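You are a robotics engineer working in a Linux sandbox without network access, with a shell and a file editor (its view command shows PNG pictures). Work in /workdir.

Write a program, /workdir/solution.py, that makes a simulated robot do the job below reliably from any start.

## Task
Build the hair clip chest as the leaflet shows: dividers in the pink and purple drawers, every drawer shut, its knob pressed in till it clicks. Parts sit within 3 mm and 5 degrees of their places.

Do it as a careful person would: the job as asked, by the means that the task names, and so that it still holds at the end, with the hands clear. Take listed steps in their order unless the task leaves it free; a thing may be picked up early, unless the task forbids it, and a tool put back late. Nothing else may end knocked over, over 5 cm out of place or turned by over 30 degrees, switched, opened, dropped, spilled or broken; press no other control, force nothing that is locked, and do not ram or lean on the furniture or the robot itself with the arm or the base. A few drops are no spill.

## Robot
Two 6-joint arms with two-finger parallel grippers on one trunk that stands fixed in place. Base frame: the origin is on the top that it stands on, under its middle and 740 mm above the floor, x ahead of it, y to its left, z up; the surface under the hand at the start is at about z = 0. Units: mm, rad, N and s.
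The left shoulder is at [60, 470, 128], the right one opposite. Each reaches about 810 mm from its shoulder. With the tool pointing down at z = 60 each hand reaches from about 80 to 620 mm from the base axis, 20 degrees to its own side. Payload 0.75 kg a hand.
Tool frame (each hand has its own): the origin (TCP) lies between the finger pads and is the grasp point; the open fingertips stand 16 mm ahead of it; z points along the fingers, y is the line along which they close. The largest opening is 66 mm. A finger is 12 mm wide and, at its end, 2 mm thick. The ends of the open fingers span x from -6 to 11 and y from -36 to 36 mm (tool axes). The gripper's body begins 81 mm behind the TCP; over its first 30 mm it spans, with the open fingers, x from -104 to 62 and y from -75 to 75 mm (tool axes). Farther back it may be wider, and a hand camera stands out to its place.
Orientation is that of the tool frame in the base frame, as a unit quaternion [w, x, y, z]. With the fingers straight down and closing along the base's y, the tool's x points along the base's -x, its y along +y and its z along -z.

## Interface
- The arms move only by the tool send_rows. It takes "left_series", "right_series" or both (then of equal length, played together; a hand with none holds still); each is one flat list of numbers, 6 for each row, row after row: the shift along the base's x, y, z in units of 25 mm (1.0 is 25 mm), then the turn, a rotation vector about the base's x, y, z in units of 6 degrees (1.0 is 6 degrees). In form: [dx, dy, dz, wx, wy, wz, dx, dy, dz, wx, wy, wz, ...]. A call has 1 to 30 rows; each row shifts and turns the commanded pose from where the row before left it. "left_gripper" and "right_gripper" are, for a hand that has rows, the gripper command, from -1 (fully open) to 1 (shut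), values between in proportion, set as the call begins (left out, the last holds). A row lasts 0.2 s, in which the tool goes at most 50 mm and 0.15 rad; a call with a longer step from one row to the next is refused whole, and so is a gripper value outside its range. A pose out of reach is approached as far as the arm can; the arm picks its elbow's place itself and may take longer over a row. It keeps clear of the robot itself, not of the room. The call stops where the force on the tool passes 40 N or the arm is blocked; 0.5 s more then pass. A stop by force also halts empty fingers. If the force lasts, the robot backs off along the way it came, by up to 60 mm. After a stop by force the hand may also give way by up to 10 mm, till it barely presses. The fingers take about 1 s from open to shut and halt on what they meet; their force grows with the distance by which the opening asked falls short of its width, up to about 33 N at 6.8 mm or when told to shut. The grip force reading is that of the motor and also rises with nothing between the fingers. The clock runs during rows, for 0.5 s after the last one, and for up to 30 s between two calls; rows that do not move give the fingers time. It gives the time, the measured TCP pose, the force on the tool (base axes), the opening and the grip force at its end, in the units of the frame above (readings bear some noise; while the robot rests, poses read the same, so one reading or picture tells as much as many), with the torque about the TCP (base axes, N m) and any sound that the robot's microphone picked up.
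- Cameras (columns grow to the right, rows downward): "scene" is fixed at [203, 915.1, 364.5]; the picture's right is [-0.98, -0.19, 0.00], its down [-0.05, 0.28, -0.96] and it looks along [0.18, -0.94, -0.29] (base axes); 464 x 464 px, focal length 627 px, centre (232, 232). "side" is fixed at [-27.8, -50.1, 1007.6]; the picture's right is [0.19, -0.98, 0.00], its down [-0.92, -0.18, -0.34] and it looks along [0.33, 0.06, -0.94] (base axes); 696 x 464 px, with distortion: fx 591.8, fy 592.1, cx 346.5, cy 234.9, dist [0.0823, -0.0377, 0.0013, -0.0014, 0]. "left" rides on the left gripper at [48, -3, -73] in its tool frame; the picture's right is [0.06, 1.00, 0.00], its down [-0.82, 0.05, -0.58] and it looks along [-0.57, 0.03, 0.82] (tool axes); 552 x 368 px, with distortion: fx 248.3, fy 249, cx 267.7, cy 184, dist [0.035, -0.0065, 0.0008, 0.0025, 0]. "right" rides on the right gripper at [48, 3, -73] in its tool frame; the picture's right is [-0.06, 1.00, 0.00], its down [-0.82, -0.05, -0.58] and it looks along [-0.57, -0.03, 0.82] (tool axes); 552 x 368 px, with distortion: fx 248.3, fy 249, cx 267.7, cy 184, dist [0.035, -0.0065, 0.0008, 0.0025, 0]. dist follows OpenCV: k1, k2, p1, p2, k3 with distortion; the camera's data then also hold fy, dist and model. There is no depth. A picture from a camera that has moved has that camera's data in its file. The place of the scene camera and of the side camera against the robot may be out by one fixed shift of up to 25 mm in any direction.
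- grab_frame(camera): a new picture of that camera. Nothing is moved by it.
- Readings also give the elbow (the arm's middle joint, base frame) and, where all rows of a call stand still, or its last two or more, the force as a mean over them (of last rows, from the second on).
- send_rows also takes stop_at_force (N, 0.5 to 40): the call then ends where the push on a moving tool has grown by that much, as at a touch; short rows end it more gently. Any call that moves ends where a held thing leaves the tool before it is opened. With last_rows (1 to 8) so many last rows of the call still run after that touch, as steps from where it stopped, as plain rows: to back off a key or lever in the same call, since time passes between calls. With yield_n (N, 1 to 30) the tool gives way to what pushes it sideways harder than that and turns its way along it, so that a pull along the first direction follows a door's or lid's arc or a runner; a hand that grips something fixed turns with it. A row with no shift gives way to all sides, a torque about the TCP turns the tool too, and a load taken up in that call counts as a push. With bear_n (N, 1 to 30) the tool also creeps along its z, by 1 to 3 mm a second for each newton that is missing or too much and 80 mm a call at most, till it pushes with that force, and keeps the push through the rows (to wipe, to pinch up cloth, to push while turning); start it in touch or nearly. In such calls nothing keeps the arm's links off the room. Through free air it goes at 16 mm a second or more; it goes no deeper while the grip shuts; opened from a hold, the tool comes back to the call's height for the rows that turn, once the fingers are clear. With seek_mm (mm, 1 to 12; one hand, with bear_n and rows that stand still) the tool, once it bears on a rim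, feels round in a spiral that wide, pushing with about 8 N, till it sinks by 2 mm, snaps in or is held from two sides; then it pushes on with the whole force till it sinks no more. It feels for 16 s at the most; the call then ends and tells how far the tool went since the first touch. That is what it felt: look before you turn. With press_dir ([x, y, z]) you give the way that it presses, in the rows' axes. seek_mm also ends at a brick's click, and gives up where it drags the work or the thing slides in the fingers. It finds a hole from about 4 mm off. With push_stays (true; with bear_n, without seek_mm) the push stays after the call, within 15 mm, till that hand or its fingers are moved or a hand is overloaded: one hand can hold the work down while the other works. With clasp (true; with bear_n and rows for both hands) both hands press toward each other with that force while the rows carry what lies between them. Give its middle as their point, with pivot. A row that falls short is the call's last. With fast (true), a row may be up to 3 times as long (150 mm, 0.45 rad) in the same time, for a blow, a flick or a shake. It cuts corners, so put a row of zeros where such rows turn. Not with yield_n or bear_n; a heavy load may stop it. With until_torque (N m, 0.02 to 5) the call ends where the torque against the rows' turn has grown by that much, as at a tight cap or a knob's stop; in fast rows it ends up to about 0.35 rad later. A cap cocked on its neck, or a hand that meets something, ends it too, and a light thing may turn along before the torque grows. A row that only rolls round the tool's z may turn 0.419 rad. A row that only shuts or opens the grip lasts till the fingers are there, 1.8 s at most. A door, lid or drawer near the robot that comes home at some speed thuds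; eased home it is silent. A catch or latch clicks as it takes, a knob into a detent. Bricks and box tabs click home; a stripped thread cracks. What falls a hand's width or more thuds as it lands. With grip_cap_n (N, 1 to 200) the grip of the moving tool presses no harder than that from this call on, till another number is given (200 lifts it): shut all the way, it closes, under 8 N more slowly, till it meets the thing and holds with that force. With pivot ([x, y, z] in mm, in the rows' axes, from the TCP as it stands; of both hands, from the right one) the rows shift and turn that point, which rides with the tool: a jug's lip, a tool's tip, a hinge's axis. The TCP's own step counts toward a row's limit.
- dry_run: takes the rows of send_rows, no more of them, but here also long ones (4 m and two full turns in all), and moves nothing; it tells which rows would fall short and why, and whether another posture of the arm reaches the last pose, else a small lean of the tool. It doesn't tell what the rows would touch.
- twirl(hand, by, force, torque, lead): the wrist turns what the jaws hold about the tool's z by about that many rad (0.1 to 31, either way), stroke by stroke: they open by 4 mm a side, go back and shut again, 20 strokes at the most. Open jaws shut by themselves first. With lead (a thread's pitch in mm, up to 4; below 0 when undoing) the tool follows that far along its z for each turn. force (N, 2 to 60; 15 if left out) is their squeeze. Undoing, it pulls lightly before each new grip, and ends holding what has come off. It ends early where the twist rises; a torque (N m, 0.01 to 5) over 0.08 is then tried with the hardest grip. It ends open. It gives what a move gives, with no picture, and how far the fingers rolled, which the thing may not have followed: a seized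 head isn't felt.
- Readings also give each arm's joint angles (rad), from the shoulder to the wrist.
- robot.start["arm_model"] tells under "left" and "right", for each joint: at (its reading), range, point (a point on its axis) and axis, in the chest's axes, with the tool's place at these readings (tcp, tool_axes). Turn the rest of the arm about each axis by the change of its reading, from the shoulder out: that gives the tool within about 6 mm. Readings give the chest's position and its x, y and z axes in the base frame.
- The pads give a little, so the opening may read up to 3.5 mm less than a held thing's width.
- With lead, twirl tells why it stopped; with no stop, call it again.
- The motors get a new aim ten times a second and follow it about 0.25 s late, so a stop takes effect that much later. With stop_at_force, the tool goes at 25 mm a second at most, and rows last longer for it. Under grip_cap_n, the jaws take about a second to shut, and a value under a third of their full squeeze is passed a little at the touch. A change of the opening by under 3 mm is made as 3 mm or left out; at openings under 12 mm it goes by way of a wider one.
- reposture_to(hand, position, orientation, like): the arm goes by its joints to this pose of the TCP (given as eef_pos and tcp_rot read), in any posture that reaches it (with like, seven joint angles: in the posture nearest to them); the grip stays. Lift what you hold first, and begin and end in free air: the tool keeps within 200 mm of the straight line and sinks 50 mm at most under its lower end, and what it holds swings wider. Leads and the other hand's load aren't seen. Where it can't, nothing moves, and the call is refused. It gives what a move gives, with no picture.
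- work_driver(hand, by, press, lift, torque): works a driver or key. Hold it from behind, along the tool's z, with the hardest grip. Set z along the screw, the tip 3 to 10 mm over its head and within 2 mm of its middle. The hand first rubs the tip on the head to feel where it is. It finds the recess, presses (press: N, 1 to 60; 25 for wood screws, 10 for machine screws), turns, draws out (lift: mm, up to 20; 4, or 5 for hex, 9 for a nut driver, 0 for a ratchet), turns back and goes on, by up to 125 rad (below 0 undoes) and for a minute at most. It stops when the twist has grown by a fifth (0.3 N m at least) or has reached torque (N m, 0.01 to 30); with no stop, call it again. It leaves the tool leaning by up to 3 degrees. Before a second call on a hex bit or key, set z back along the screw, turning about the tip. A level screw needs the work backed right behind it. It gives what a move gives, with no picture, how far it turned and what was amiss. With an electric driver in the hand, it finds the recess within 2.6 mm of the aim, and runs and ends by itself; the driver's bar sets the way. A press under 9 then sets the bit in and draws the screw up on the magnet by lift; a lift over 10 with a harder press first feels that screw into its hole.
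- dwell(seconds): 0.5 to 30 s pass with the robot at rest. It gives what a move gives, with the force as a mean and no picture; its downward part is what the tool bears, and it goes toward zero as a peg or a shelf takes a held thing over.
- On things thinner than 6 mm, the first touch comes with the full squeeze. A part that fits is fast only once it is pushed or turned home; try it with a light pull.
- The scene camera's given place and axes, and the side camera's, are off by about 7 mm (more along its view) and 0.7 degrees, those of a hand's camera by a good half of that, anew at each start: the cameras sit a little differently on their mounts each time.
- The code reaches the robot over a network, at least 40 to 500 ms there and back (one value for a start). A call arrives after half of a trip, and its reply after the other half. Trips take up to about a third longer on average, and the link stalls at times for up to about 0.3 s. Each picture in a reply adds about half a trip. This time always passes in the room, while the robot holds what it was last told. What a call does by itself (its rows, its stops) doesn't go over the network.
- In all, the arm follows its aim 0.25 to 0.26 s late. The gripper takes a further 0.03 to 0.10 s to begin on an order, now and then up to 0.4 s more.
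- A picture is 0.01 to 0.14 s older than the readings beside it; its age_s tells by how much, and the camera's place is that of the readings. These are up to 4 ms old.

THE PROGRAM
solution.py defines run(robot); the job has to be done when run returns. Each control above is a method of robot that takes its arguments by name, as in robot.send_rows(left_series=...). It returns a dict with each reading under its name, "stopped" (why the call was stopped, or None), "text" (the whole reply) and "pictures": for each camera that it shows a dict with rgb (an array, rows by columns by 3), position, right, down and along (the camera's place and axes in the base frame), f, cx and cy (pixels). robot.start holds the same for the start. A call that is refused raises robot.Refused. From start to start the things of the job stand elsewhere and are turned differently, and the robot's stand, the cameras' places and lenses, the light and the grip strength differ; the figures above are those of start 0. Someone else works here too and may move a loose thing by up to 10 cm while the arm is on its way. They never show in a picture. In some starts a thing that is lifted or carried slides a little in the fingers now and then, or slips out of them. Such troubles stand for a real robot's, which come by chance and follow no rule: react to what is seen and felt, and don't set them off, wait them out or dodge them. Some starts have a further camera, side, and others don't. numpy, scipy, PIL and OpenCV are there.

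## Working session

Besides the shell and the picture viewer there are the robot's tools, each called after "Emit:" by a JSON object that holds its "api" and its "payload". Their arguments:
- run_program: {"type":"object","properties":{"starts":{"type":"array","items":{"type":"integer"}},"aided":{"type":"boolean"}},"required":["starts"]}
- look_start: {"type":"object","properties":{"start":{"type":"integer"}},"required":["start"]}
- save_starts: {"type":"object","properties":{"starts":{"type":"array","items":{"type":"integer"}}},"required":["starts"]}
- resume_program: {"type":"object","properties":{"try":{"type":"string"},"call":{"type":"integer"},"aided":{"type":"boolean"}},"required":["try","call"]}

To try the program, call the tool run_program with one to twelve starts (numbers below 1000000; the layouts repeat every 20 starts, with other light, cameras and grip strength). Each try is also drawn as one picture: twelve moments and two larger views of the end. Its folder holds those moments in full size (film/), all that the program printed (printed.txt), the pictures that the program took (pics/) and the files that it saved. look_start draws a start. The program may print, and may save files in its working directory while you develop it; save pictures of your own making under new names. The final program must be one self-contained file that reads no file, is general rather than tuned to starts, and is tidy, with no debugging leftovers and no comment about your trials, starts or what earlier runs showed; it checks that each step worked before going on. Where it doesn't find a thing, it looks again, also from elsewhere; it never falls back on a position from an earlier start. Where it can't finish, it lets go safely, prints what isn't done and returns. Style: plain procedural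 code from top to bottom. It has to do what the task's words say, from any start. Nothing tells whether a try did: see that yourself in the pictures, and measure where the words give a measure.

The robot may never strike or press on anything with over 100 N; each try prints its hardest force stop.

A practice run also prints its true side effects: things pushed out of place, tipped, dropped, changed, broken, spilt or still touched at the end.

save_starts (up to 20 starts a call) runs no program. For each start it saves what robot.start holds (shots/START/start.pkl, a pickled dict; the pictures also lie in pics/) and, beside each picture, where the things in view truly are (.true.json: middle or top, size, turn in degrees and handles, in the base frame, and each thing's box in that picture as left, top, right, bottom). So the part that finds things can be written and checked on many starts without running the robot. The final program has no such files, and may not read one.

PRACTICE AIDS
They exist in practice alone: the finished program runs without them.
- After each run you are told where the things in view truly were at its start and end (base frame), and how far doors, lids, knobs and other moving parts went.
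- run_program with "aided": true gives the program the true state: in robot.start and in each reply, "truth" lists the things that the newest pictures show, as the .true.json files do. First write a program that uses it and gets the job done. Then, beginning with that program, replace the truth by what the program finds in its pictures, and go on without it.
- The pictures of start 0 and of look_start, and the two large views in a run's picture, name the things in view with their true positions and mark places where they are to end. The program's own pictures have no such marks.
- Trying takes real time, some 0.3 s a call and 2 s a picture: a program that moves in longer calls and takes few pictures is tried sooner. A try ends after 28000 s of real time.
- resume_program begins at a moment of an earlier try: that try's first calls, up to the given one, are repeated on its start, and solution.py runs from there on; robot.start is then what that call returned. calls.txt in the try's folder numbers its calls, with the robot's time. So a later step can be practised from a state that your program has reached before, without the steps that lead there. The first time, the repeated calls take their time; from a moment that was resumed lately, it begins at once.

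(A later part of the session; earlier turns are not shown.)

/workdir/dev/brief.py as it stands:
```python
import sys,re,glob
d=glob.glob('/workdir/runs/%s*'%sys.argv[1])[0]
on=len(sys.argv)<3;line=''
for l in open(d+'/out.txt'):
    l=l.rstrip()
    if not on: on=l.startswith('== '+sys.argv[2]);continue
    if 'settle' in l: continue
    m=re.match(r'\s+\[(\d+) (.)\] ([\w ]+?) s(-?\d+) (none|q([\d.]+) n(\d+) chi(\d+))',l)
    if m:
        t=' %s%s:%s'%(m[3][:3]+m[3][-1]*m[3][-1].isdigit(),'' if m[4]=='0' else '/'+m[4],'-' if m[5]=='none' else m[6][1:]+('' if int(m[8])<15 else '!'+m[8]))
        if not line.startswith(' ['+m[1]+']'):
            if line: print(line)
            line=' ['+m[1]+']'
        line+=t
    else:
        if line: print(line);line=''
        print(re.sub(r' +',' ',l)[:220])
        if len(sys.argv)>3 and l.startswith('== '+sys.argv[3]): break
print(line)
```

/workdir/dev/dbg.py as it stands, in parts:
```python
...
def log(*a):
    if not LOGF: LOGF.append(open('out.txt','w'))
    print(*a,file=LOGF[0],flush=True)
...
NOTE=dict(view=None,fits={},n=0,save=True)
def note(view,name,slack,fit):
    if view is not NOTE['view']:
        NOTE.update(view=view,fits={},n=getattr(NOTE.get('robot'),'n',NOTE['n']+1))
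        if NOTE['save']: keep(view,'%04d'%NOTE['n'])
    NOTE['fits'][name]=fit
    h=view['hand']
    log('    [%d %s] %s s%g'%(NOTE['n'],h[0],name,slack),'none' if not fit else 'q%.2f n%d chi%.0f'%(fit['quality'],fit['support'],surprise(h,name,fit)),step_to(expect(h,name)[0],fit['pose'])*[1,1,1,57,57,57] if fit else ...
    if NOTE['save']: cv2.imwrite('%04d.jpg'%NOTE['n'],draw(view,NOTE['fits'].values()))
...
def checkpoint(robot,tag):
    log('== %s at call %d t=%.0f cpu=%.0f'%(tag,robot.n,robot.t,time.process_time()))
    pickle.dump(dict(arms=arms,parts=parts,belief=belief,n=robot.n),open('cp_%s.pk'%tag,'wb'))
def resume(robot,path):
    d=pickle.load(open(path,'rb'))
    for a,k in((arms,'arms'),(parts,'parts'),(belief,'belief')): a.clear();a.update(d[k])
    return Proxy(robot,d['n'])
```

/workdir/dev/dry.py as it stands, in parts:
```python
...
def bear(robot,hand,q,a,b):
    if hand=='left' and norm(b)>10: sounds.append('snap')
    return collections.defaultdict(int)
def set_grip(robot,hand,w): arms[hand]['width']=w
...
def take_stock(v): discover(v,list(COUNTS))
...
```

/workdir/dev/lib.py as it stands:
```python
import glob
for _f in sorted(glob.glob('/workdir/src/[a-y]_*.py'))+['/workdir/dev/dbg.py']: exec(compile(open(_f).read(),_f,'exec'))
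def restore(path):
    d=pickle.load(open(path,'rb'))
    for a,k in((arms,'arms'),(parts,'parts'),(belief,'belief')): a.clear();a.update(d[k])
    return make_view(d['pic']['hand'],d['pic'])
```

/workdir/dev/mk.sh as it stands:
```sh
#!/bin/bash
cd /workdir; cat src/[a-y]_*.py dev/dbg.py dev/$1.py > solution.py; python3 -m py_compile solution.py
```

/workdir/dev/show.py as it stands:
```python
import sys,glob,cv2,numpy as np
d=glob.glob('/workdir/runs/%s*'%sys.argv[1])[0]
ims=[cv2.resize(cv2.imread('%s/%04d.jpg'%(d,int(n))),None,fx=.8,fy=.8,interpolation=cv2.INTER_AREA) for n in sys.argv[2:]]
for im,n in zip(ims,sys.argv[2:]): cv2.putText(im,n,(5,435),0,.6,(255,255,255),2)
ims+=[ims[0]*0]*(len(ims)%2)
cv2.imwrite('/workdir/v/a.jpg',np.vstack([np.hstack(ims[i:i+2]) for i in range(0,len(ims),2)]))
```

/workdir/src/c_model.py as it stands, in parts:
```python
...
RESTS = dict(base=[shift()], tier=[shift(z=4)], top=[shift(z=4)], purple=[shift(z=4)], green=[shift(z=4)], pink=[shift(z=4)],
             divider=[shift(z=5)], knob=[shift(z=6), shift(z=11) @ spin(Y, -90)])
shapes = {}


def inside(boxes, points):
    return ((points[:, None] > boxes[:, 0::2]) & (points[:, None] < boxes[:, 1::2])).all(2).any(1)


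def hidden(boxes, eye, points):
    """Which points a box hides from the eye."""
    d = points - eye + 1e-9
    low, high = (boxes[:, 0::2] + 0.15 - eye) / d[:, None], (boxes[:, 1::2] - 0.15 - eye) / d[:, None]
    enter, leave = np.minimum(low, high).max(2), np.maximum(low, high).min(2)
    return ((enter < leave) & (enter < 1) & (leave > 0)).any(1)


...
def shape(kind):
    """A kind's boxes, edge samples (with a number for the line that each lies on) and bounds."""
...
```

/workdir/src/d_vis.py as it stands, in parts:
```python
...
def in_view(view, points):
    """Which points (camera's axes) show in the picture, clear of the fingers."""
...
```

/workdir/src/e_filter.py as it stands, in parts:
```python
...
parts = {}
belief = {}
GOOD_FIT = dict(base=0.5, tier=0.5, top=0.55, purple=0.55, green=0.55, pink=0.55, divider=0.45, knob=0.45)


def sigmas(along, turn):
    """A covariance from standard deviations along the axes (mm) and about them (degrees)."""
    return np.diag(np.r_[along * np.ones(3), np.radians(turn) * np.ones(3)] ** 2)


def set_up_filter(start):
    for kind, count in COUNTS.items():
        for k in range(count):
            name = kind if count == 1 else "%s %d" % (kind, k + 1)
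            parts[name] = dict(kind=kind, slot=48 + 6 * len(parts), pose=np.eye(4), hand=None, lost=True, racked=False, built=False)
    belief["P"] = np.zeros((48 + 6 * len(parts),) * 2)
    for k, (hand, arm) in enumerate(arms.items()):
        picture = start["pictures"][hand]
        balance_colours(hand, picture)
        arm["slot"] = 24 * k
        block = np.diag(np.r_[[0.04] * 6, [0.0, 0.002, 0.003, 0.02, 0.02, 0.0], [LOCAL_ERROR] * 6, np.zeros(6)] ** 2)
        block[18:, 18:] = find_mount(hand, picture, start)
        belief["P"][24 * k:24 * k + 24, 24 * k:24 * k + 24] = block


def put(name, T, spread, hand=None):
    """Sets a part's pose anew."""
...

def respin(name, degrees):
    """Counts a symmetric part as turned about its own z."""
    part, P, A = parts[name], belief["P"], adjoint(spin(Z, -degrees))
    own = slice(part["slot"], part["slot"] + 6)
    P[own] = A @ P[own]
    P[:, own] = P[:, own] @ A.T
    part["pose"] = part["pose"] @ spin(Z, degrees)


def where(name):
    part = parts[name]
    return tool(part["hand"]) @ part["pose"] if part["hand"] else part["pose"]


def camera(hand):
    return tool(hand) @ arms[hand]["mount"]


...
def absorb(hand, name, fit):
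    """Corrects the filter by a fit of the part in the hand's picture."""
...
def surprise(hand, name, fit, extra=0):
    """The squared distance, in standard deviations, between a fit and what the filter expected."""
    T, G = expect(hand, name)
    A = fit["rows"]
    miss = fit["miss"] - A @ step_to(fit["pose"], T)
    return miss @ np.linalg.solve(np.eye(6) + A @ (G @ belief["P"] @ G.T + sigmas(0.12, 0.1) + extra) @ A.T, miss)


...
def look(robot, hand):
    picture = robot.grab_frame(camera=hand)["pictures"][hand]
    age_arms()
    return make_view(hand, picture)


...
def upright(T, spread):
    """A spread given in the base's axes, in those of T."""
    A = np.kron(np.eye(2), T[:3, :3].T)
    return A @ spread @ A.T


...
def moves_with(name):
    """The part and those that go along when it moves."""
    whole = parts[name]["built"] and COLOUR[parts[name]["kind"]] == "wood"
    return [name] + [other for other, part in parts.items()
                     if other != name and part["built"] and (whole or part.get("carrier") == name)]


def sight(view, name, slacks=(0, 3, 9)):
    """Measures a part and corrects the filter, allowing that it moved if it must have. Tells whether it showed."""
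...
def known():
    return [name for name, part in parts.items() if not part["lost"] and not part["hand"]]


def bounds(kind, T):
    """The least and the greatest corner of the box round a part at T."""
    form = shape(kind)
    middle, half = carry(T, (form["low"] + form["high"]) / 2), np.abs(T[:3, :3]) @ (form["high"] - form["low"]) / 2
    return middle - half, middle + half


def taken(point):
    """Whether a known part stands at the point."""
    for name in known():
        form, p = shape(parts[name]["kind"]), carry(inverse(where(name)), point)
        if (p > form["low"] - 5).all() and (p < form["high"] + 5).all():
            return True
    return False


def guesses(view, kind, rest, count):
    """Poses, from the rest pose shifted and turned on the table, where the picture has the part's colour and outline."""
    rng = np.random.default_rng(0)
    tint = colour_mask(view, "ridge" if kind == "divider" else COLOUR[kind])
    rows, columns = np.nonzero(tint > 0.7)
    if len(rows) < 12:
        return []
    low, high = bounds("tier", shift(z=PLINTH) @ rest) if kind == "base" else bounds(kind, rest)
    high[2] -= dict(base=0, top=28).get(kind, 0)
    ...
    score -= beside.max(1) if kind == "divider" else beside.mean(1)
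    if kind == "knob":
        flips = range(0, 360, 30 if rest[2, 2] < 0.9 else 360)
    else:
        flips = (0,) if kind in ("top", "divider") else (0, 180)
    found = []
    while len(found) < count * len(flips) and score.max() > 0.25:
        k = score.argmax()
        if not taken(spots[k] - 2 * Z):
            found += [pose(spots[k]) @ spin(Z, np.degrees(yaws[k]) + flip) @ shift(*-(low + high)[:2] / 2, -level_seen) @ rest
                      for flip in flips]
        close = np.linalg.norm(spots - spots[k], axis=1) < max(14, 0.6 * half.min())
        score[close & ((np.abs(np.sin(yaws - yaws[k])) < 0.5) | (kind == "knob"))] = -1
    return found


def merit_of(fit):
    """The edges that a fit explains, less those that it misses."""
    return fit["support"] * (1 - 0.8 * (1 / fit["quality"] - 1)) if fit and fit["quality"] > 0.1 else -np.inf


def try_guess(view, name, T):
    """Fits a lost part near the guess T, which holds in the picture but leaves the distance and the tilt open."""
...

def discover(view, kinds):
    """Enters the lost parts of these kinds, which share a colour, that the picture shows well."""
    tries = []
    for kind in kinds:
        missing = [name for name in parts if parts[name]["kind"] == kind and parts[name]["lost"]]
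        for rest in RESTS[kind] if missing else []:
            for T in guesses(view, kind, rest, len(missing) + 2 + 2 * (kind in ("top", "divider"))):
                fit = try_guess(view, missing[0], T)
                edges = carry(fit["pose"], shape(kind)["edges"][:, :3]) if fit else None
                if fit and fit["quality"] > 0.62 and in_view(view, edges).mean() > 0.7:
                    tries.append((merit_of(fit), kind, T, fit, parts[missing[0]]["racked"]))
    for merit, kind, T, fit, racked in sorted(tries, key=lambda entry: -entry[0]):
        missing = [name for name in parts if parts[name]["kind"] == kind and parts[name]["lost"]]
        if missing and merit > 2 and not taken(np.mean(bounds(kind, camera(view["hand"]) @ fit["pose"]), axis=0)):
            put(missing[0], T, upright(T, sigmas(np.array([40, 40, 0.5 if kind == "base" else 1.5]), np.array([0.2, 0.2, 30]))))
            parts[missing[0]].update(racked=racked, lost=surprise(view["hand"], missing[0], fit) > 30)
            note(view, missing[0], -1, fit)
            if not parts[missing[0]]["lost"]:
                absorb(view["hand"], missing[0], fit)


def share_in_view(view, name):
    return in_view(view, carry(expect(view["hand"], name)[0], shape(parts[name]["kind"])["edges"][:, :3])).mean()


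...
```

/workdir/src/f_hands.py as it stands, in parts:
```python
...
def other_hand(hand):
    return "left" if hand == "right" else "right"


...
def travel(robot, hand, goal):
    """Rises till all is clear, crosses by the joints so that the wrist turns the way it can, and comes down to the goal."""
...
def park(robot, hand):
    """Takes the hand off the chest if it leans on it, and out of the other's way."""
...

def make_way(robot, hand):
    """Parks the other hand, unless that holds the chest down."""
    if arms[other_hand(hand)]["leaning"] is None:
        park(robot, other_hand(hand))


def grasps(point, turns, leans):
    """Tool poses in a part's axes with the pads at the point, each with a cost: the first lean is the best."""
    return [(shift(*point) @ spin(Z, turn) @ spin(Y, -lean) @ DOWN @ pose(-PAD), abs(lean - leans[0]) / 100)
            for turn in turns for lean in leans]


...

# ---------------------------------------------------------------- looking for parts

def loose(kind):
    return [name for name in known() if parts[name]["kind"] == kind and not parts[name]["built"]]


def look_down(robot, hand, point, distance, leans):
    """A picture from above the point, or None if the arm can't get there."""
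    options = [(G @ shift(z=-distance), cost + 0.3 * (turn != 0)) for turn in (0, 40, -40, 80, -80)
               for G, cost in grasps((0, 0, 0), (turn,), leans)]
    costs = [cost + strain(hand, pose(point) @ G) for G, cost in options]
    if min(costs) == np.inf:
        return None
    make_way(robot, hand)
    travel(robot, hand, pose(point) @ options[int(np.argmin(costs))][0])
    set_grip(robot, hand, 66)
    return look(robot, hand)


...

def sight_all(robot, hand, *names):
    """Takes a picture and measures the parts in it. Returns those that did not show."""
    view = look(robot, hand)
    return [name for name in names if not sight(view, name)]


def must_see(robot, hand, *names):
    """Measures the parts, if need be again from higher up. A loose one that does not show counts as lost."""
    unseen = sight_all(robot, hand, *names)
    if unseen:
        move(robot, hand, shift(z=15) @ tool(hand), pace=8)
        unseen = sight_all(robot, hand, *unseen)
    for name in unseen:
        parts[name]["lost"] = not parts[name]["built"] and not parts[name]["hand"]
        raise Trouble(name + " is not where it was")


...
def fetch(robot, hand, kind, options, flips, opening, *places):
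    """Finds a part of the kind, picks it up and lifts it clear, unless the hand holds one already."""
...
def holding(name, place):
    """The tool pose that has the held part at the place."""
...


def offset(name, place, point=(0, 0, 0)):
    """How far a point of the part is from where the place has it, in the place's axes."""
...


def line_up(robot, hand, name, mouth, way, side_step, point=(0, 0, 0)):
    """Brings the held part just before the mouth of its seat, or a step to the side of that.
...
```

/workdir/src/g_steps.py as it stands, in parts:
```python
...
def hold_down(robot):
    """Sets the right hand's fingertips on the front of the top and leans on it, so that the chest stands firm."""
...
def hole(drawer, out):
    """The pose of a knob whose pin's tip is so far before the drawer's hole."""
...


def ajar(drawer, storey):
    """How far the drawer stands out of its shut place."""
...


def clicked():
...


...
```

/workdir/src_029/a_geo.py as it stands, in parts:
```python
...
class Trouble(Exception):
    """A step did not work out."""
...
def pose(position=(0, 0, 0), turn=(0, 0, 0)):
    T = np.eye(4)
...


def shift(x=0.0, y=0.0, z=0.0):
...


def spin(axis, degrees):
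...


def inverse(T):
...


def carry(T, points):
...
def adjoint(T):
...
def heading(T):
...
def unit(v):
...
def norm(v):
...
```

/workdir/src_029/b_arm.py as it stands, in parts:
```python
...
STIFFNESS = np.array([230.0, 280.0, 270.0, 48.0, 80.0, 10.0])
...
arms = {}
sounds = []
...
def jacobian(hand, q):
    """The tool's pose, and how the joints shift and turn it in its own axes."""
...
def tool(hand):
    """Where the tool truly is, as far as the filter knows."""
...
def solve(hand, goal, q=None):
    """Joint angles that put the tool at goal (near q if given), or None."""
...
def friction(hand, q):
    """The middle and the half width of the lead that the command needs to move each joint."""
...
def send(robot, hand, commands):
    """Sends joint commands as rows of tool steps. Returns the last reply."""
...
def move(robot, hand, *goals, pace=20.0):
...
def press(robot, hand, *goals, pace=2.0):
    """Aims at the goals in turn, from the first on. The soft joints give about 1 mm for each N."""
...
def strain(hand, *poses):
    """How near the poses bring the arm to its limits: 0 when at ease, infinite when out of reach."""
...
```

```bash
cd /workdir && python3 dev/brief.py 030_start17 | cut -c1-330 | sed -n '60,140p' | grep -v "spiral\|^ \[\|moved"; cat dev/x5.py | head -40
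```

```text
try 3 [-2.21 -1.86 8.62] [-0.01 0.14 -0.23]
 pressed [-0.98 -0.8 5.58] [ 0.2 -0.27 0.12]
 home [ 3.04 -0.1 5.66] [ 0.43 -0.47 0.13]
 home seen [ 2.62 -0.21 5.6 ] [ 0.16 -0.31 0.28]
 lifted [ 2. 0.08 13.77] [ 0.08 -0.01 0.35]
try 4 [-0.24 -0.23 8.46] [ 0.02 -0.24 0.35]
 pressed [-0.21 -0.32 5.34] [ 0.12 -0.24 0.07]
 TEXT 270 the left tool went since the first touch: [0.0, 0.8, -1.5]
 seek [ 0.31 1.06 -1.43] [ 2.01 -1.3 0.1 ]
 up [ 1.08 -6.58 15.57] [ 0.33 -0.35 0.95]
try 5 [2.02 0.22 8.89] [-0.02 -0.13 0.1 ]
 pressed [2.38 0.71 4.86] [ 0.17 -0.11 -0.15]
 TEXT 280 the left tool went since the first touch: [-14.8, -3.3, -4.5]
 seek [ 11.48 -11.33 -0.01] [ 1.5 -2.01 0.96]
 up [ 7.89 -22.51 7.95] [-0.63 0.06 0.81]
try 6 [0.06 2.09 8.72] [-0.04 -0.08 0.17]
 pressed [-0.4 1.79 4.04] [-0. -0.08 0.11]
 TEXT 287 the left tool went since the first touch: [5.9, -1.3, -2.2]
 seek [3.46 9.96 0.79] [ 1.35 -1.86 -0.52]
 up [ 0.62 7.91 13.83] [ 0.31 -0.26 0.22]
try 7 [-2.17 -2.18 8.7 ] [-0.18 0.38 0.14]
 pressed [-2.11 -1.71 -0.41] [ 0.07 -0.14 0.14]
 home [-2.02 -1.13 -1.26] [ 0.26 -0.19 0.29]
 home seen [0.22 0.4 3.58] [-3.93 -0.04 -0.02]
 lifted [ 0.82 0.14 10.64] [-0.15 -0.3 -0. ]
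def run(robot):
    robot=resume(robot,'/workdir/runs/030_start17/cp_w.pk')
    NOTE['save']=False
    hand,storey,name='left','base','tier 1';seat=shift(z=STOREY+PLINTH)
    at=lambda z:where(storey)@seat@shift(z=z)
    def rep(s): log('R',s,offset(name,at(0)),turn_of(inverse(at(0))@where(name))*57.3)
    rng=np.random.default_rng(1)
    for k in range(22):
        dx,dy=rng.uniform(-1.5,1.5,2)+.3
        point=carry(parts[name]['pose'],(0,0,0))
        move(robot,hand,holding(name,at(11)@shift(dx,dy)),pace=4)
        sight_all(robot,'right',storey,name)
        settle(robot,hand,holding(name,at(8.5)@shift(dx,dy)),0.45,point)
        sight_all(robot,'right',storey,name)
        rep('try %d'%k)
        T=tool(hand);down=offset(name,at(0))[2]
        press(robot,hand,T,shift(z=3-down)@T);rep(' pressed')
        f=0
        for force in (8,15):
            if offset(name,at(0))[2]>3:
                bear(robot,hand,arms[hand]['q'],-f*Z,-force*Z);f=force;rep(' bear%d'%force)
        if offset(name,at(0))[2]>3:
            C=solve(hand,arms[hand]['command'],arms[hand]['q'])
            send(robot,hand,[C+np.eye(6)[5]*a for a in (.02,.04,.04,0,-.04,-.04,0,.04,.04,0,-.04,-.04,0,0)]);rep(' wiggle')
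        if offset(name,at(0))[2]<3:
            bear(robot,hand,arms[hand]['q'],-f*Z,-10*Z);f=10;rep(' home')
        sight_all(robot,'right',storey,name);rep(' seen')
        bear(robot,hand,arms[hand]['q'],-f*Z,0*Z)
        T=tool(hand);press(robot,hand,T,shift(z=13-offset(name,at(0))[2])@T)
        sight_all(robot,'right',storey,name)
```

```bash
cd /workdir && cat > dev/x6.py <<'E'
def wipe(robot, hand, step, force):
    """Shifts the tool by step (base axes) while it pushes with the force."""
    q = arms[hand]["q"]
    T, J = jacobian(hand, q)
    middle, half = friction(hand, q)
    change = np.linalg.solve(J, np.r_[step @ T[:3, :3], 0, 0, 0])
    lead = middle + force @ T[:3, :3] @ J[:3] / 1000 / STIFFNESS
    sense = np.clip(change / 0.002, -1, 1)
    count = int(norm(step) / 1.0) + 1
    return send(robot, hand, [q + lead + sense * half + change * f for f in np.r_[np.arange(count + 1) / count, 1]])
def run(robot):
    robot=resume(robot,'/workdir/runs/037_start56/cp_27.pk')
    NOTE['save']=False
    hand='left';drawer,storey='purple 2','base'
    beside=lambda:pose(where(storey)[:3, 0] * -(135 + offset(drawer, where(storey))[0])) @ hole(drawer, 18)
    hold_down(robot)
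    name = fetch(robot, hand, "knob", grasps((0, 0, 16), (0,), (45, 52)), range(0, 360, 30), 30, hole(drawer, 0))
    travel(robot, hand, holding(name, beside()))
    move(robot, hand, holding(name, hole(drawer, 18)))
    sight_all(robot, hand, storey, drawer, name)
    move(robot, hand, holding(name, hole(drawer, 5)), pace=6)
    checkpoint(robot,'k')
    rng=np.random.default_rng(0)
    rep=lambda s:log('R',s,offset(name,hole(drawer,0)))
    for k in range(10):
        sounds.clear()
        sight_all(robot, hand, storey, drawer, name)
        mouth=hole(drawer,0);inward=-mouth[:3,2]
        along, out = line_up(robot, hand, name, mouth, -Z, (0,0)), ajar(drawer, storey)
        press(robot, hand, tool(hand), along(out + 1.5))
        parts[drawer]["pose"] = where(drawer) @ shift(y=out);mouth=hole(drawer,0)
        bear(robot,hand,arms[hand]['q'],0*inward,5*inward);rep('touch %d'%k)
        face=offset(name,mouth)[2]
        F,D=((4,2),(6,3))[k%2]
        for target in [(0,0),(3,0),(0,0),(-3,0),(-3,1.5),(0,1.5),(3,1.5),(3,-1.5),(0,-1.5),(-3,-1.5)]:
            here=offset(name,mouth)
            if here[2]<-1.2 or clicked(): break
            step=mouth[:3,:2]@(np.array(target)-here[:2])
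            wipe(robot,hand,step,F*inward+D*unit(step));rep('  %s'%(target,))
        if clicked(): break
        bear(robot,hand,arms[hand]['q'],F*inward,0*inward)
        press(robot,hand,tool(hand),pose(inward*(offset(name,mouth)[2]-5))@tool(hand),pace=3);rep(' out')
E
dev/mk.sh x6; grep "^== 27" runs/037_start56/out.txt
```

```text
== 27 check_on None at call 496 t=977 cpu=48
```

Emit:
{"api": "resume_program", "payload": {"try": "037_start56", "call": 496}}

```text
start 56: the program ran to its end; ended at 1187 s after 123 calls; force stops 0; side effects: dc top is still touched; dc knob2 is still touched; picture: runs/038_start56/film.png
truly, at the start (base frame, mm): clip chest base middle [407.0, 51.0, 32.0], turned -2.0 degrees; chest tier middle [307.0, 385.0, 27.0], turned -90.0 degrees; chest tier middle [439.0, 385.0, 27.0], turned -90.0 degrees; chest top middle [454.0, 228.0, 22.0], turned -90.0 degrees; purple chest drawer middle [432.0, -260.0, 21.0], turned -91.0 degrees; white drawer divider middle [366.0, 283.0, 19.0], turned 0.0 degrees; purple chest drawer middle [313.0, -173.0, 21.0], turned -91.0 degrees; white drawer divider middle [366.0, 248.0, 19.0], turned 0.0 degrees; green chest drawer middle [311.0, -345.0, 21.0], turned -91.0 degrees; green chest drawer middle [433.0, -174.0, 21.0], turned -91.0 degrees; pink chest drawer middle [312.0, -259.0, 21.0], turned -91.0 degrees; white drawer divider middle [366.0, 213.0, 19.0], turned 0.0 degrees; pink chest drawer middle [431.0, -346.0, 21.0], turned -91.0 degrees; white drawer divider middle [366.0, 178.0, 19.0], turned 0.0 degrees; drawer knob middle [275.0, 270.0, 16.0], turned 90.0 degrees; drawer knob middle [275.0, 230.0, 16.0], turned 90.0 degrees
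truly, at the end (base frame, mm): clip chest base middle [338.0, -1.0, 32.0], turned -89.0 degrees; chest tier middle [338.0, -1.0, 80.0], turned -89.0 degrees; chest tier middle [339.0, -1.0, 119.0], turned -89.0 degrees; chest top middle [339.0, 0.0, 153.0], turned 91.0 degrees; purple chest drawer middle [335.0, -33.0, 39.0], turned -89.0 degrees; purple chest drawer middle [335.0, 30.0, 39.0], turned -89.0 degrees; green chest drawer middle [337.0, -32.0, 78.0], turned -89.0 degrees; green chest drawer middle [336.0, 30.0, 78.0], turned -89.0 degrees; pink chest drawer middle [335.0, 31.0, 117.0], turned -89.0 degrees; white drawer divider middle [338.0, -33.0, 40.0], turned 91.0 degrees; pink chest drawer middle [337.0, -32.0, 117.0], turned -89.0 degrees; white drawer divider middle [338.0, 30.0, 40.0], turned 91.0 degrees; drawer knob middle [275.0, 271.0, 16.0], turned 90.0 degrees; drawer knob middle [275.0, 231.0, 16.0], turned 90.0 degrees; drawer knob middle [274.0, -34.0, 38.0], turned -90.0 degrees; drawer knob middle [313.0, 271.0, 16.0], turned 90.0 degrees
```

```bash
cd /workdir && ls runs | tail -3 && grep "^R\|TEXT\|STOP\|^==\|before" runs/038_start56/out.txt | tr -s ' ' | awk '/touch/{printf "\n"} {printf "%s | ", $0}' | sed 's/R //g' | cut -c1-520
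```

```text
037_start56
037_start57
038_start56
== k at call 523 t=1044 cpu=4 |  before [-0.01 0.01 2.23] [ 0.05 0.11 -0.04] [0. 0. 0.] | 
touch 0 [ 0.72 0.51 -3.85] | out [ 1.14 -0.77 5.82] |  before [ 0.19 -0.08 2.5 ] [0.09 0.01 0.08] [0. 0. 0.] | 
touch 1 [ 1.77 -0.48 -0.25] | (0, 0) [-1.14 0.43 -1.49] | out [-1.19 0.63 5.94] |  before [-0.36 -0.09 2.44] [ 0.01 -0.07 -0.24] [0. 0. 0.] | 
touch 2 [ 0.33 -0.67 -2.98] | out [-0.86 -0.2 6.88] |  before [-0.03 0.54 3.35] [-0.37 -0.18 0.25] [0. 0. 0.] | 
touch 3 [-0.21 0.25 -3.44] | out [0.13 0.33 5.16] |  before [-0.38 0.67 2.39] [0.09 0.14 0.03] [0. 0. 0.] | 
touch 4 [-0.98 0.15 -2.57] | out [-1.03 -0.08 5.73] |  before [-0.01 -0.27 2.7 ] [ 0.47 0.15 -0.46] [0. 0. 0.] | 
touch 5 [-1.18 0.3 -3.66] | out [-0.31 -0.79 6.48] |  before [-0.42 0.23 1.99] [0.08 0.18 0.17] [0. 0. 0.] | 
touch 6 [ 1.23 0.45 -0.46] | (0, 0) [ 0.47 0.01 -0.63] | (3, 0) [ 3.36 1.43 -0.82] | (0, 0) [ 0.41 1.86 -0.58] | (-3, 0) [-2.91 0.91 -2.97] | out [-2.72 0.99 5.8 ] |  before [ 0.06 -0.08 2.84] [-0.02 0. -0.09] [0. 0. 0.] | 
touch 7 [-0.93 -0.13 -3.68] | out [-1.44 0.28 5.12] |  before [ 0.01 -0.31 2.21] [ 0.01 -0.01 0.04] [0. 0. 0.] | 
touch 8 [-0.78 -0.01 -3.38] | out [-1.2 -0.15 4.9 ] |  before [-0.41 0.8 2.21] [-0.26 0. 0.2 ] [0. 0. 0.] | 
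touch 9 [-0.84 0.89 -3.33] | out [0.27 0.61 5.52] | 
```

```bash
cd /workdir && for s in 50 53; do grep -B12 -A1 "TROUBLE" runs/037_start$s/out.txt | tr -s ' ' | cut -c1-120 | grep -v "^ \["; echo; done; grep -A12 "^== 37" runs/037_start49/out.txt | cut -c1-200; grep -B3 "fell short" runs/037_start49/out.txt | cut -c1-300
```

```text
 before [ 0.16 -0.34 1.15] [ 0.2 0.08 -0.14] [0. 0. 0.]
 pressed [ 1.02 0.68 -3.18]
 settle [1.31 1.11 0.95]
 settle [0.88 0.08 2.4 ]
 settle [-0.87 -0.24 -0.32]
 settle [2.02 0.51 1.9 ]
 settle [-0.67 -0.01 -0.42]
 before [1.48 1.36 7.13] [ 0.18 -0.42 -0.02] [0. 0. 0.]
TROUBLE divider 1 can't be lined up
--
 before [1.59 0.39 5.94] [ 0.45 -0.38 0.2 ] [0. 0. 0.]
 pressed [1.19 0.92 5.55]
 settle [3.03 0.55 2.11]
 settle [3.08 0.31 2.17]
 settle [-0.52 -1.85 0.66]
 settle [-4.35 -1.2 -3.52]
 settle [-8.1 -1.07 -8.35]
 before [ 0.71 0.92 -6.65] [-0.5 0.62 -0.01] [0.7 0. 0. ]
TROUBLE divider 3 can't be lined up

 before [0.02 0.29 2.38] [ 0. -0.21 -0.1 ] [0. 0. 0.]
 pressed [ 0.41 0.34 -1.14]
 settle [-0.32 -1.38 -2.39]
 settle [-0.99 -0.79 1.55]
 settle [-0.98 -0.71 -2.24]
 settle [ 0.27 0.92 -2.26]
 settle [0.87 0.31 2.78]
 before [-0.02 -0.23 -2.32] [-0.03 0.2 -0.02] [0.7 0. 0. ]
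TROUBLE divider 4 can't be lined up

== 37 check_knob None at call 1149 t=2016 cpu=80
    [1167 r] knob 5 s-1 q0.76 n3 chi0 [ 0.05  0.78  0.17 -1.3   0.   -0.  ]
    [1177 l] knob 5 s-1 q0.77 n5 chi1 [ -1.21   2.77 -12.01  10.37  -0.03   0.  ]
    [1186 l] knob 5 s-1 q0.84 n5 chi0 [ 0.3  -1.47 -5.76 -6.13  0.01 -0.  ]
    [1195 l] knob 5 s-1 q0.84 n5 chi1 [ -1.19   1.76 -11.31   9.76  -0.03   0.  ]
    [1204 l] knob 5 s-1 q0.86 n5 chi1 [ -1.14   2.71 -11.94  10.69  -0.03   0.  ]
    [1213 l] knob 5 s-1 q0.78 n5 chi1 [ -1.35   1.65 -11.32  13.45  -0.03  -0.  ]
TROUBLE no loose knob part is to be seen
    [1224 r] top s0 q0.88 n94 chi9 [ 0.55  1.11 -0.25 -0.29  0.08  1.33]
  held [ 8.42  0.69  0.9   0.01  0.   -0.01] [1.1, 3.5, 27.4]
    [1235 l] knob 5 s-1 q0.86 n5 chi1 [ -1.22   1.67 -12.21  12.65  -0.04   0.  ]
    [1244 l] knob 5 s-1 q0.85 n5 chi1 [ -1.43   1.25 -12.1   12.31  -0.05   0.  ]
    [1253 l] knob 5 s-1 q0.90 n5 chi0 [-0.2   0.6  -0.05 -4.12 -0.01  0.  ]
  held [ 9.63 -0.06  0.54  0.02  0.02 -0.01] [-5.5, -4.2, 21.2]
    [1459 r] knob 5 s-1 q0.95 n9 chi2 [ 0.09  0.3  -0.19  0.01  0.01  0.  ]
  TEXT 1463 left hand out of reach, approached as far as the arm can: row 9 (row 9: the arm would meet the robot's body; short by 4.0 mm and 0.017 rad)
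TROUBLE the arm fell short
```

```bash
cd /workdir && for s in 21 31; do grep -B4 -A2 "STOP" runs/036_start$s/out.txt | tr -s ' ' | cut -c1-150; done; for s in 21 31; do for n in $(grep "  STOP" runs/036_start$s/out.txt | awk '{print $2}'); do sed -n "$((n-2)),$((n+0))p" runs/036_start$s/calls.txt | cut -c1-170; echo; done; done
```

```text
 [283 l] tier 2 s0 q0.76 n148 chi4 [-0.7 0.26 -0.12 0.08 0.17 0.05]
 settle [ 0.43 0.46 -0.51]
 pick miss tier 2 [ 0.4 0.43 -0.5 -0.16 0.14 -0.03]
 [289 r] tier 1 s0 q0.78 n84 chi5 [ 0.57 0.65 -0.08 0.14 0.24 0.03]
 STOP 290 stopped in row 6 (left hand): the held thing left the tool; the commanded pose is now the measured one
TROUBLE stopped in row 6 (left hand): the held thing left the tool; the commanded pose is now the measured one
 [300 l] tier 2 s-1 q0.83 n113 chi1 [-1.94 1.44 -0.66 -0.23 0.19 1.85]
--
 [339 r] pink 1 s0 q0.88 n145 chi3 [ 0.75 0.7 -0.65 0.15 -0.04 0.04]
 [341 r] pink 1 s0 q0.81 n151 chi2 [-0.32 0.09 -0.07 0.09 0.29 0.1 ]
 settle [ 0.84 -0.19 0.09]
 pick miss pink 1 [ 0.81 -0.23 0.1 -0.17 0.11 0.07]
 STOP 344 stopped in row 8 (right hand): the held thing left the tool; the commanded pose is now the measured one
TROUBLE stopped in row 8 (right hand): the held thing left the tool; the commanded pose is now the measured one
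 [352 r] pink 1 s-1 q0.95 n141 chi1 [ -5.27 -1.81 0.71 0.13 -0.01 -30.58]
 [208 l] tier 1 s0 q0.87 n145 chi1 [-0.19 0.05 -0.25 -0.12 -0.03 -0.02]
 settle [-0.16 0.37 0.27]
 pick miss tier 1 [-0.14 0.38 0.26 -0.02 -0.12 -0.15]
 [214 r] base s0 q0.69 n75 chi3 [-1.11 -2.1 -0.48 -0.14 0.21 0.22]
 STOP 215 stopped in row 9 (left hand): the held thing left the tool; the commanded pose is now the measured one
TROUBLE stopped in row 9 (left hand): the held thing left the tool; the commanded pose is now the measured one
 [225 l] tier 1 s-1 q0.94 n126 chi28 [ -3.31 -11.38 11.66 -0.02 -0.2 5.34]
--
 [376 r] pink 1 s0 q0.91 n158 chi1 [-0.03 0.03 -0.46 0.09 0.11 -0. ]
 [378 r] pink 1 s0 q0.87 n174 chi1 [-0.15 0.08 -0.16 0.07 0.03 0.16]
 settle [-0.12 -0.16 0.44]
 pick miss pink 1 [-0.09 -0.14 0.43 0.03 -0.13 -0.21]
 STOP 381 stopped in row 8 (right hand): the held thing left the tool; the commanded pose is now the measured one
TROUBLE stopped in row 8 (right hand): the held thing left the tool; the commanded pose is now the measured one
 [389 r] pink 1 s-1 q0.95 n128 chi0 [-1.25 -2.9 -0.69 -0.12 0.01 0.76]
288 571.8 s send_rows
289 572.0 s grab_frame
290 574.6 s send_rows

342 673.2 s send_rows
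343 675.4 s send_rows
344 677.5 s send_rows

213 448.9 s send_rows
214 449.1 s grab_frame
215 452.2 s send_rows

379 783.8 s send_rows
380 785.7 s send_rows
381 788.1 s send_rows
```

```bash
cd /workdir && cat > dev/k11.py <<'E'
exec(open('/workdir/dev/lib.py').read())
log=note=lambda *a:None
for n in sys.argv[2:]:
    v=restore('/workdir/runs/%s/%04d.pkl'%(sys.argv[1],int(n)));parts['base']['lost']=True
    for T in guesses(v,'base',RESTS['base'][0],3):
        f=try_guess(v,'base',T)
        if f:
            W=camera(v['hand'])@f['pose']
            print(n,T[:2,3].round(),round(heading(T)),'->',W[:3,3].round(),round(heading(W)),'q%.2f m%.0f iv%.2f'%(f['quality'],merit_of(f),in_view(v,carry(f['pose'],shape('base')['edges'][:,:3])).mean()))
E
python3 dev/k11.py 037_start48 10 26 30 32; python3 dev/show.py 037_start49 1167 1177 1186 1459
```

```text
10 [426.  47.] 171 -> [425.  45.   0.] 175 q0.72 m86 iv1.00
10 [426.  47.] -9 -> [425.  44.   0.] -6 q0.85 m119 iv1.00
10 [430.  78.] 171 -> [428.  76.  -4.] -176 q0.34 m-33 iv1.00
10 [430.  78.] -9 -> [428.  70.   1.] -6 q0.51 m19 iv1.00
10 [403.  72.] 68 -> [409.  59.  -1.] 84 q0.40 m-14 iv1.00
10 [403.  72.] -112 -> [411.  67.  -6.] -100 q0.33 m-36 iv1.00
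26 [418.  45.] 171 -> [419.  42.   0.] 173 q0.68 m90 iv0.92
26 [418.  45.] -9 -> [418.  42.   0.] -7 q0.93 m169 iv0.91
26 [412. -33.] 177 -> [411. -33.   1.] 176 q0.40 m-16 iv0.78
26 [412. -33.] -3 -> [415. -48.  -7.] -5 q0.26 m-61 iv0.78
26 [440.  61.] 80 -> [435.  51.  -7.] 83 q0.36 m-34 iv1.00
26 [440.  61.] -100 -> [438.  52.  -2.] -94 q0.29 m-62 iv1.00
30 [419.  68.] 176 -> [422.  73.   0.] 173 q0.42 m-9 iv0.95
30 [419.  68.] -4 -> [421.  65.   0.] -7 q0.51 m21 iv0.94
30 [417.  24.] 173 -> [417.  35.   1.] 173 q0.63 m67 iv0.90
30 [417.  24.] -7 -> [417.  37.   1.] -7 q0.68 m80 iv0.90
30 [411. -34.] 177 -> [412. -34.   0.] 177 q0.42 m-9 iv0.79
30 [411. -34.] -3 -> [409. -47.   1.] -6 q0.30 m-47 iv0.75
32 [425.  69.] 180 -> [423.  71.   0.] 173 q0.44 m-2 iv0.90
32 [425.  69.] 0 -> [422.  65.   0.] -7 q0.52 m20 iv0.89
32 [413. -40.] 171 -> [408. -40.  -8.] 176 q0.36 m-23 iv0.78
32 [413. -40.] -9 -> [415. -51. -14.] -7 q0.35 m-26 iv0.79
32 [417.  56.] 135 -> [420.  43.  -0.] 173 q0.73 m83 iv0.88
32 [417.  56.] -45 -> [406.  46.   6.] -21 q0.28 m-46 iv0.83
```

View /workdir/v/a.jpg

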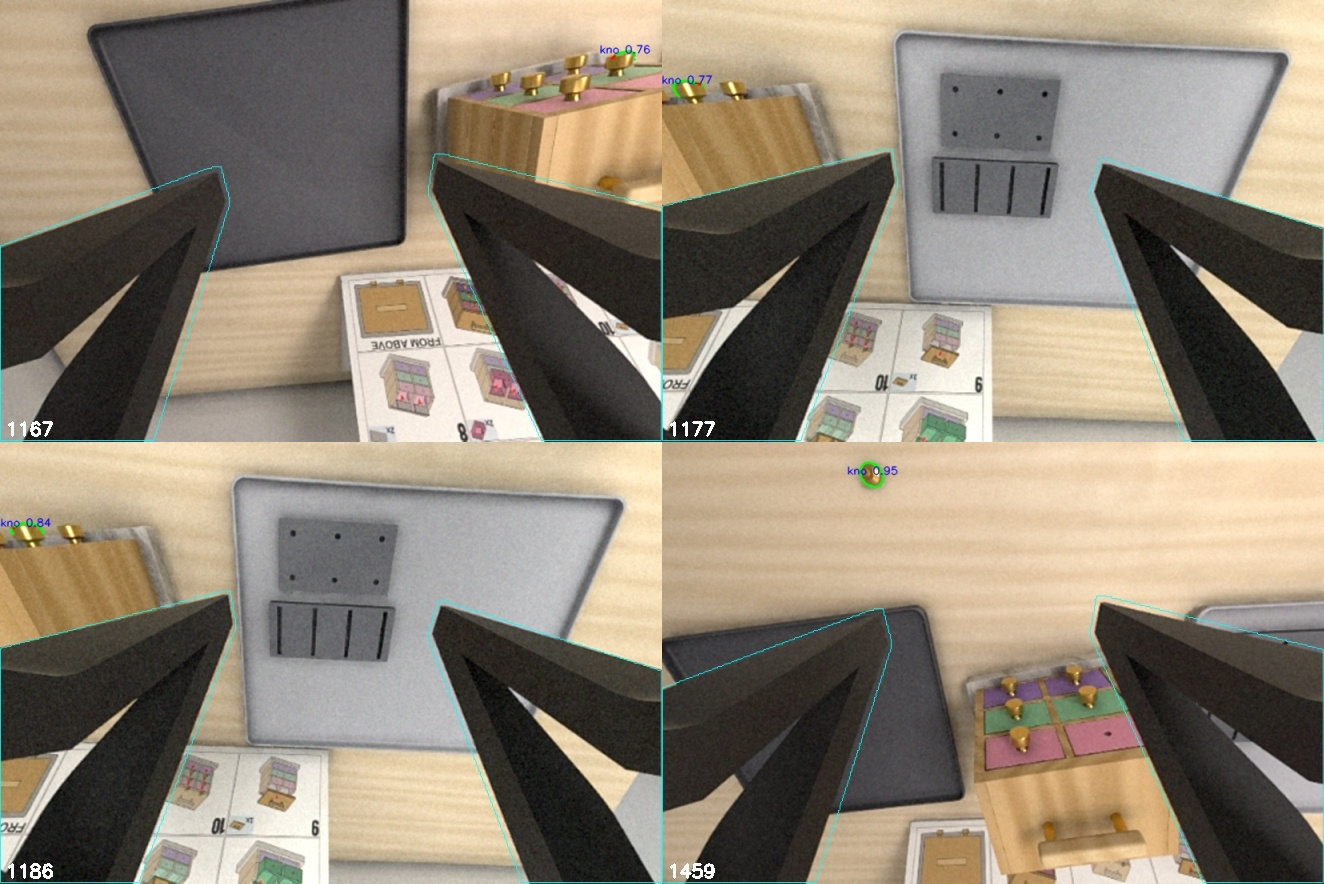

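```bash
cd /workdir && cp -r src src_037 && grep -h "^  end \[" runs/037_*/out.txt | grep -c "end \[\]" ; grep -h "^  end \['" runs/037_*/out.txt | cut -c1-100; python3 - <<'E'
import re
def sub(path,old,new,count=1):
    s=open(path).read()
    assert s.count(old)>=1,(path,old)
    assert count!=1 or s.count(old)==1,(path,old,s.count(old))
    open(path,'w').write(s.replace(old,new))
def block(path,start,end,new):
    s=open(path).read();i=s.index(start);j=s.index(end,i+1) if end else len(s)
    open(path,'w').write(s[:i]+new+s[j:])
open('dev/ed.py','w').write('''def sub(path,old,new):
    s=open(path).read()
    assert s.count(old)==1,(path,old,s.count(old))
    open(path,'w').write(s.replace(old,new))
def block(path,start,end,new):
    s=open(path).read();i=s.index(start);j=s.index(end,i+1) if end else len(s)
    open(path,'w').write(s[:i]+new+s[j:])
A,B,C,D,E,F,G=['/workdir/src/'+n+'.py' for n in 'a_geo b_arm c_model d_vis e_filter f_hands g_steps'.split()]
''')
A,B,C,D,E,F,G=['/workdir/src/'+n+'.py' for n in 'a_geo b_arm c_model d_vis e_filter f_hands g_steps'.split()]

# ---- discovery
block(E,'def taken(point):','def guesses(','''def taken(eye, point):
    """Whether a known part stands at the point, or a part of the chest hides it from the eye."""
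    for name in known():
        form, into = shape(parts[name]["kind"]), inverse(where(name))
        box, p = np.c_[form["low"] - 5, form["high"] + 5].reshape(1, 6), carry(into, [point])
        if inside(box, p)[0] or (parts[name]["built"] and hidden(box, carry(into, eye), p)[0]):
            return True
    return False


''')
sub(E,'if not taken(spots[k] - 2 * Z):','if not taken(eye[:3, 3], spots[k] - 2 * Z):')
block(E,'def discover(view, kinds):','def share_in_view','''def second_guesses(view, name, T):
    """Where a first fit from the guess T has the part, set back on its rest along the line of sight; also front to back."""
    fit, eye = try_guess(view, name, T), camera(view["hand"])
    if not fit or fit["quality"] < 0.45:
        return []
    if parts[name]["kind"] in ("divider", "knob"):
        return [T]
    seen = eye @ fit["pose"]
    ray = seen[:3, 3] - eye[:3, 3]
    T = pose(eye[:3, 3] + ray * (T[2, 3] - eye[2, 3]) / ray[2]) @ spin(Z, heading(seen))
    return [T] if parts[name]["kind"] == "top" else [T, T @ spin(Z, 180)]


def discover(view, kinds):
    """Enters the lost parts of these kinds, which share a colour, that the picture shows well."""
    hand, tries = view["hand"], []
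    for kind in kinds:
        missing = lost(kind)
        for rest in RESTS[kind] if missing else []:
            first = guesses(view, kind, rest, len(missing) + 2 + 2 * (kind in ("base", "top", "divider")))
            for T in [T for guess in first for T in second_guesses(view, missing[0], guess)]:
                fit = try_guess(view, missing[0], T)
                if fit and fit["quality"] > 0.62 and in_view(view, carry(fit["pose"], shape(kind)["edges"][:, :3])).mean() > 0.7:
                    tries.append((merit_of(fit), kind, T, fit, parts[missing[0]]["racked"]))
    for merit, kind, T, fit, racked in sorted(tries, key=lambda entry: -entry[0]):
        middle = np.mean(bounds(kind, camera(hand) @ fit["pose"]), axis=0)
        if lost(kind) and merit > 2 and not taken(camera(hand)[:3, 3], middle):
            name = lost(kind)[0]
            height = 0.5 if kind == "base" else 3 if parts["base"]["built"] and not racked else 1.5
            put(name, T, upright(T, sigmas(np.array([40, 40, height]), np.array([0.2, 0.2, 30]))))
            parts[name].update(racked=racked, lost=surprise(hand, name, fit) > 30)
            note(view, name, -1, fit)
            if not parts[name]["lost"]:
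                absorb(hand, name, fit)


''')
sub(E,'def bounds(kind, T):','''def loose(kind):
    return [name for name in known() if parts[name]["kind"] == kind and not parts[name]["built"]]


def lost(kind):
    return [name for name, part in parts.items() if part["kind"] == kind and part["lost"]]


def lose(name):
    """Counts a part as lost, and keeps in mind where it was last."""
    strays[parts[name]["kind"]] = where(name)[:3, 3] * (X + Y)
    put(name, where(name), sigmas(3, 3))
    parts[name].update(lost=True, built=False, carrier=None)


def bounds(kind, T):''')
sub(E,'belief = {}\n','belief = {}\nstrays = {}\n')
block(E,'def respin(name, degrees):','def where(','''def respin(name, side):
    """Counts a symmetric part as turned to another of its like sides."""
    part, P, A = parts[name], belief["P"], adjoint(inverse(side))
    own = slice(part["slot"], part["slot"] + 6)
    P[own] = A @ P[own]
    P[:, own] = P[:, own] @ A.T
    part["pose"] = part["pose"] @ side


''')
sub(E,'hand=None, lost=True, racked=False, built=False)','hand=None, carrier=None,\n                               lost=True, racked=False, built=False)')
sub(E,'part.get("carrier") == name','part["carrier"] == name')
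sub(C,'shapes = {}\n','''LIKE_SIDES = dict(top=[shift(), spin(Z, 180)], divider=[shift(), spin(Z, 180)], knob=[spin(Z, a) for a in range(0, 360, 30)])
shapes = {}
''')

# ---- looking
block(F,'def make_way(','def grasps(','''def make_way(robot, hand, point):
    """Parks the other hand, unless that holds the chest down well away from the point."""
    other = other_hand(hand)
    if arms[other]["leaning"] is None or point[1] < tool(other)[1, 3] + 130:
        park(robot, other)


''')
block(F,'def loose(kind):','def sight_all(','''def look_down(robot, hand, point, distance, leans=(0, 15, 30, 45)):
    """A picture from above with the point clear of the fingers, or None if the arm can't get there."""
    options = [(G @ shift(0.325 * distance - 17, 0, -distance), cost + 0.3 * (turn != 0)) for turn in (0, 40, -40, 80, -80)
               for G, cost in grasps((0, 0, 0), (turn,), leans)]
    costs = [cost + strain(hand, pose(point) @ G) for G, cost in options]
    if min(costs) == np.inf:
        return None
    make_way(robot, hand, point)
    travel(robot, hand, pose(point) @ options[int(np.argmin(costs))][0])
    set_grip(robot, hand, 66)
    return look(robot, hand)


def survey(robot, rows, kind=None):
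    """Looks the table over in rows, with each hand on its own side, till a part of the kind is found."""
    for hand in arms:
        park(robot, hand)
    for x in rows:
        for hand, lanes in (("left", (370, 215, 60)), ("right", (-60, -215, -370))):
            for y in lanes:
                view = look_down(robot, hand, (x, y, 0), 220, (-10, 5, 20, 35))
                if view:
                    take_stock(view)
                if kind and loose(kind):
                    return


def look_for(robot, hand, kind, point, distance):
    """Looks at a point, with the other hand if need be. Returns the parts of the kind that it makes out afresh."""
    view = look_down(robot, hand, point, distance) or look_down(robot, other_hand(hand), point, distance)
    if not view:
        return []
    for name in loose(kind):
        parts[name]["lost"] = share_in_view(view, name) > 0.7 and taken_for(name, point)
    others = loose(kind)
    discover(view, [kind])
    return [name for name in loose(kind) if name not in others]


def find(robot, hand, kind):
    """A loose part of the kind, freshly made out from close above. One that has strayed comes first."""
    for tries in range(6):
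        seen = []
        if kind in strays:
            spot = strays.pop(kind)
            for ahead in (0, -90, 70):
                seen = seen or look_for(robot, hand, kind, spot + ahead * X, 240)
        if not loose(kind):
            survey(robot, SURVEY_ROWS, kind)
        if not loose(kind):
            break
        name = min(seen or loose(kind), key=lambda name: norm(where(name)[:2, 3] - (250, 0)))
        spot = np.mean(bounds(kind, where(name)), axis=0)
        lose(name)
        seen = look_for(robot, hand, kind, spot, max(130, 2.1 * norm(shape(kind)["high"][:2])) * (1 + 0.1 * tries))
        if seen:
            del strays[kind]
            return min(seen, key=lambda other: norm(where(other)[:3, 3] - spot))
    raise Trouble("no loose " + kind + " part is to be seen")


''')
sub(F,'''    for name in loose(kind):
        parts[name]["lost"] = share_in_view(view, name) > 0.7 and taken_for(name, point)
    others''','''    for name in loose(kind):
        parts[name]["lost"] = share_in_view(view, name) > 0.7 and not sight(view, name, (0,))
    others''')
sub(F,'# ---------------------------------------------------------------- looking for parts\n','# ---------------------------------------------------------------- looking for parts\n\nSURVEY_ROWS = (318, 200, 430)\n\n')
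sub(F,'''        parts[name]["lost"] = not parts[name]["built"] and not parts[name]["hand"]
''','''        if not parts[name]["built"] and not parts[name]["hand"]:
            lose(name)
''')
E
sed -n '/^# -* looking for parts/,/^def look_down/p' src/f_hands.py
```

```text
47
# ---------------------------------------------------------------- looking for parts

SURVEY_ROWS = (318, 200, 430)


def look_down(robot, hand, point, distance, leans=(0, 15, 30, 45)):
```

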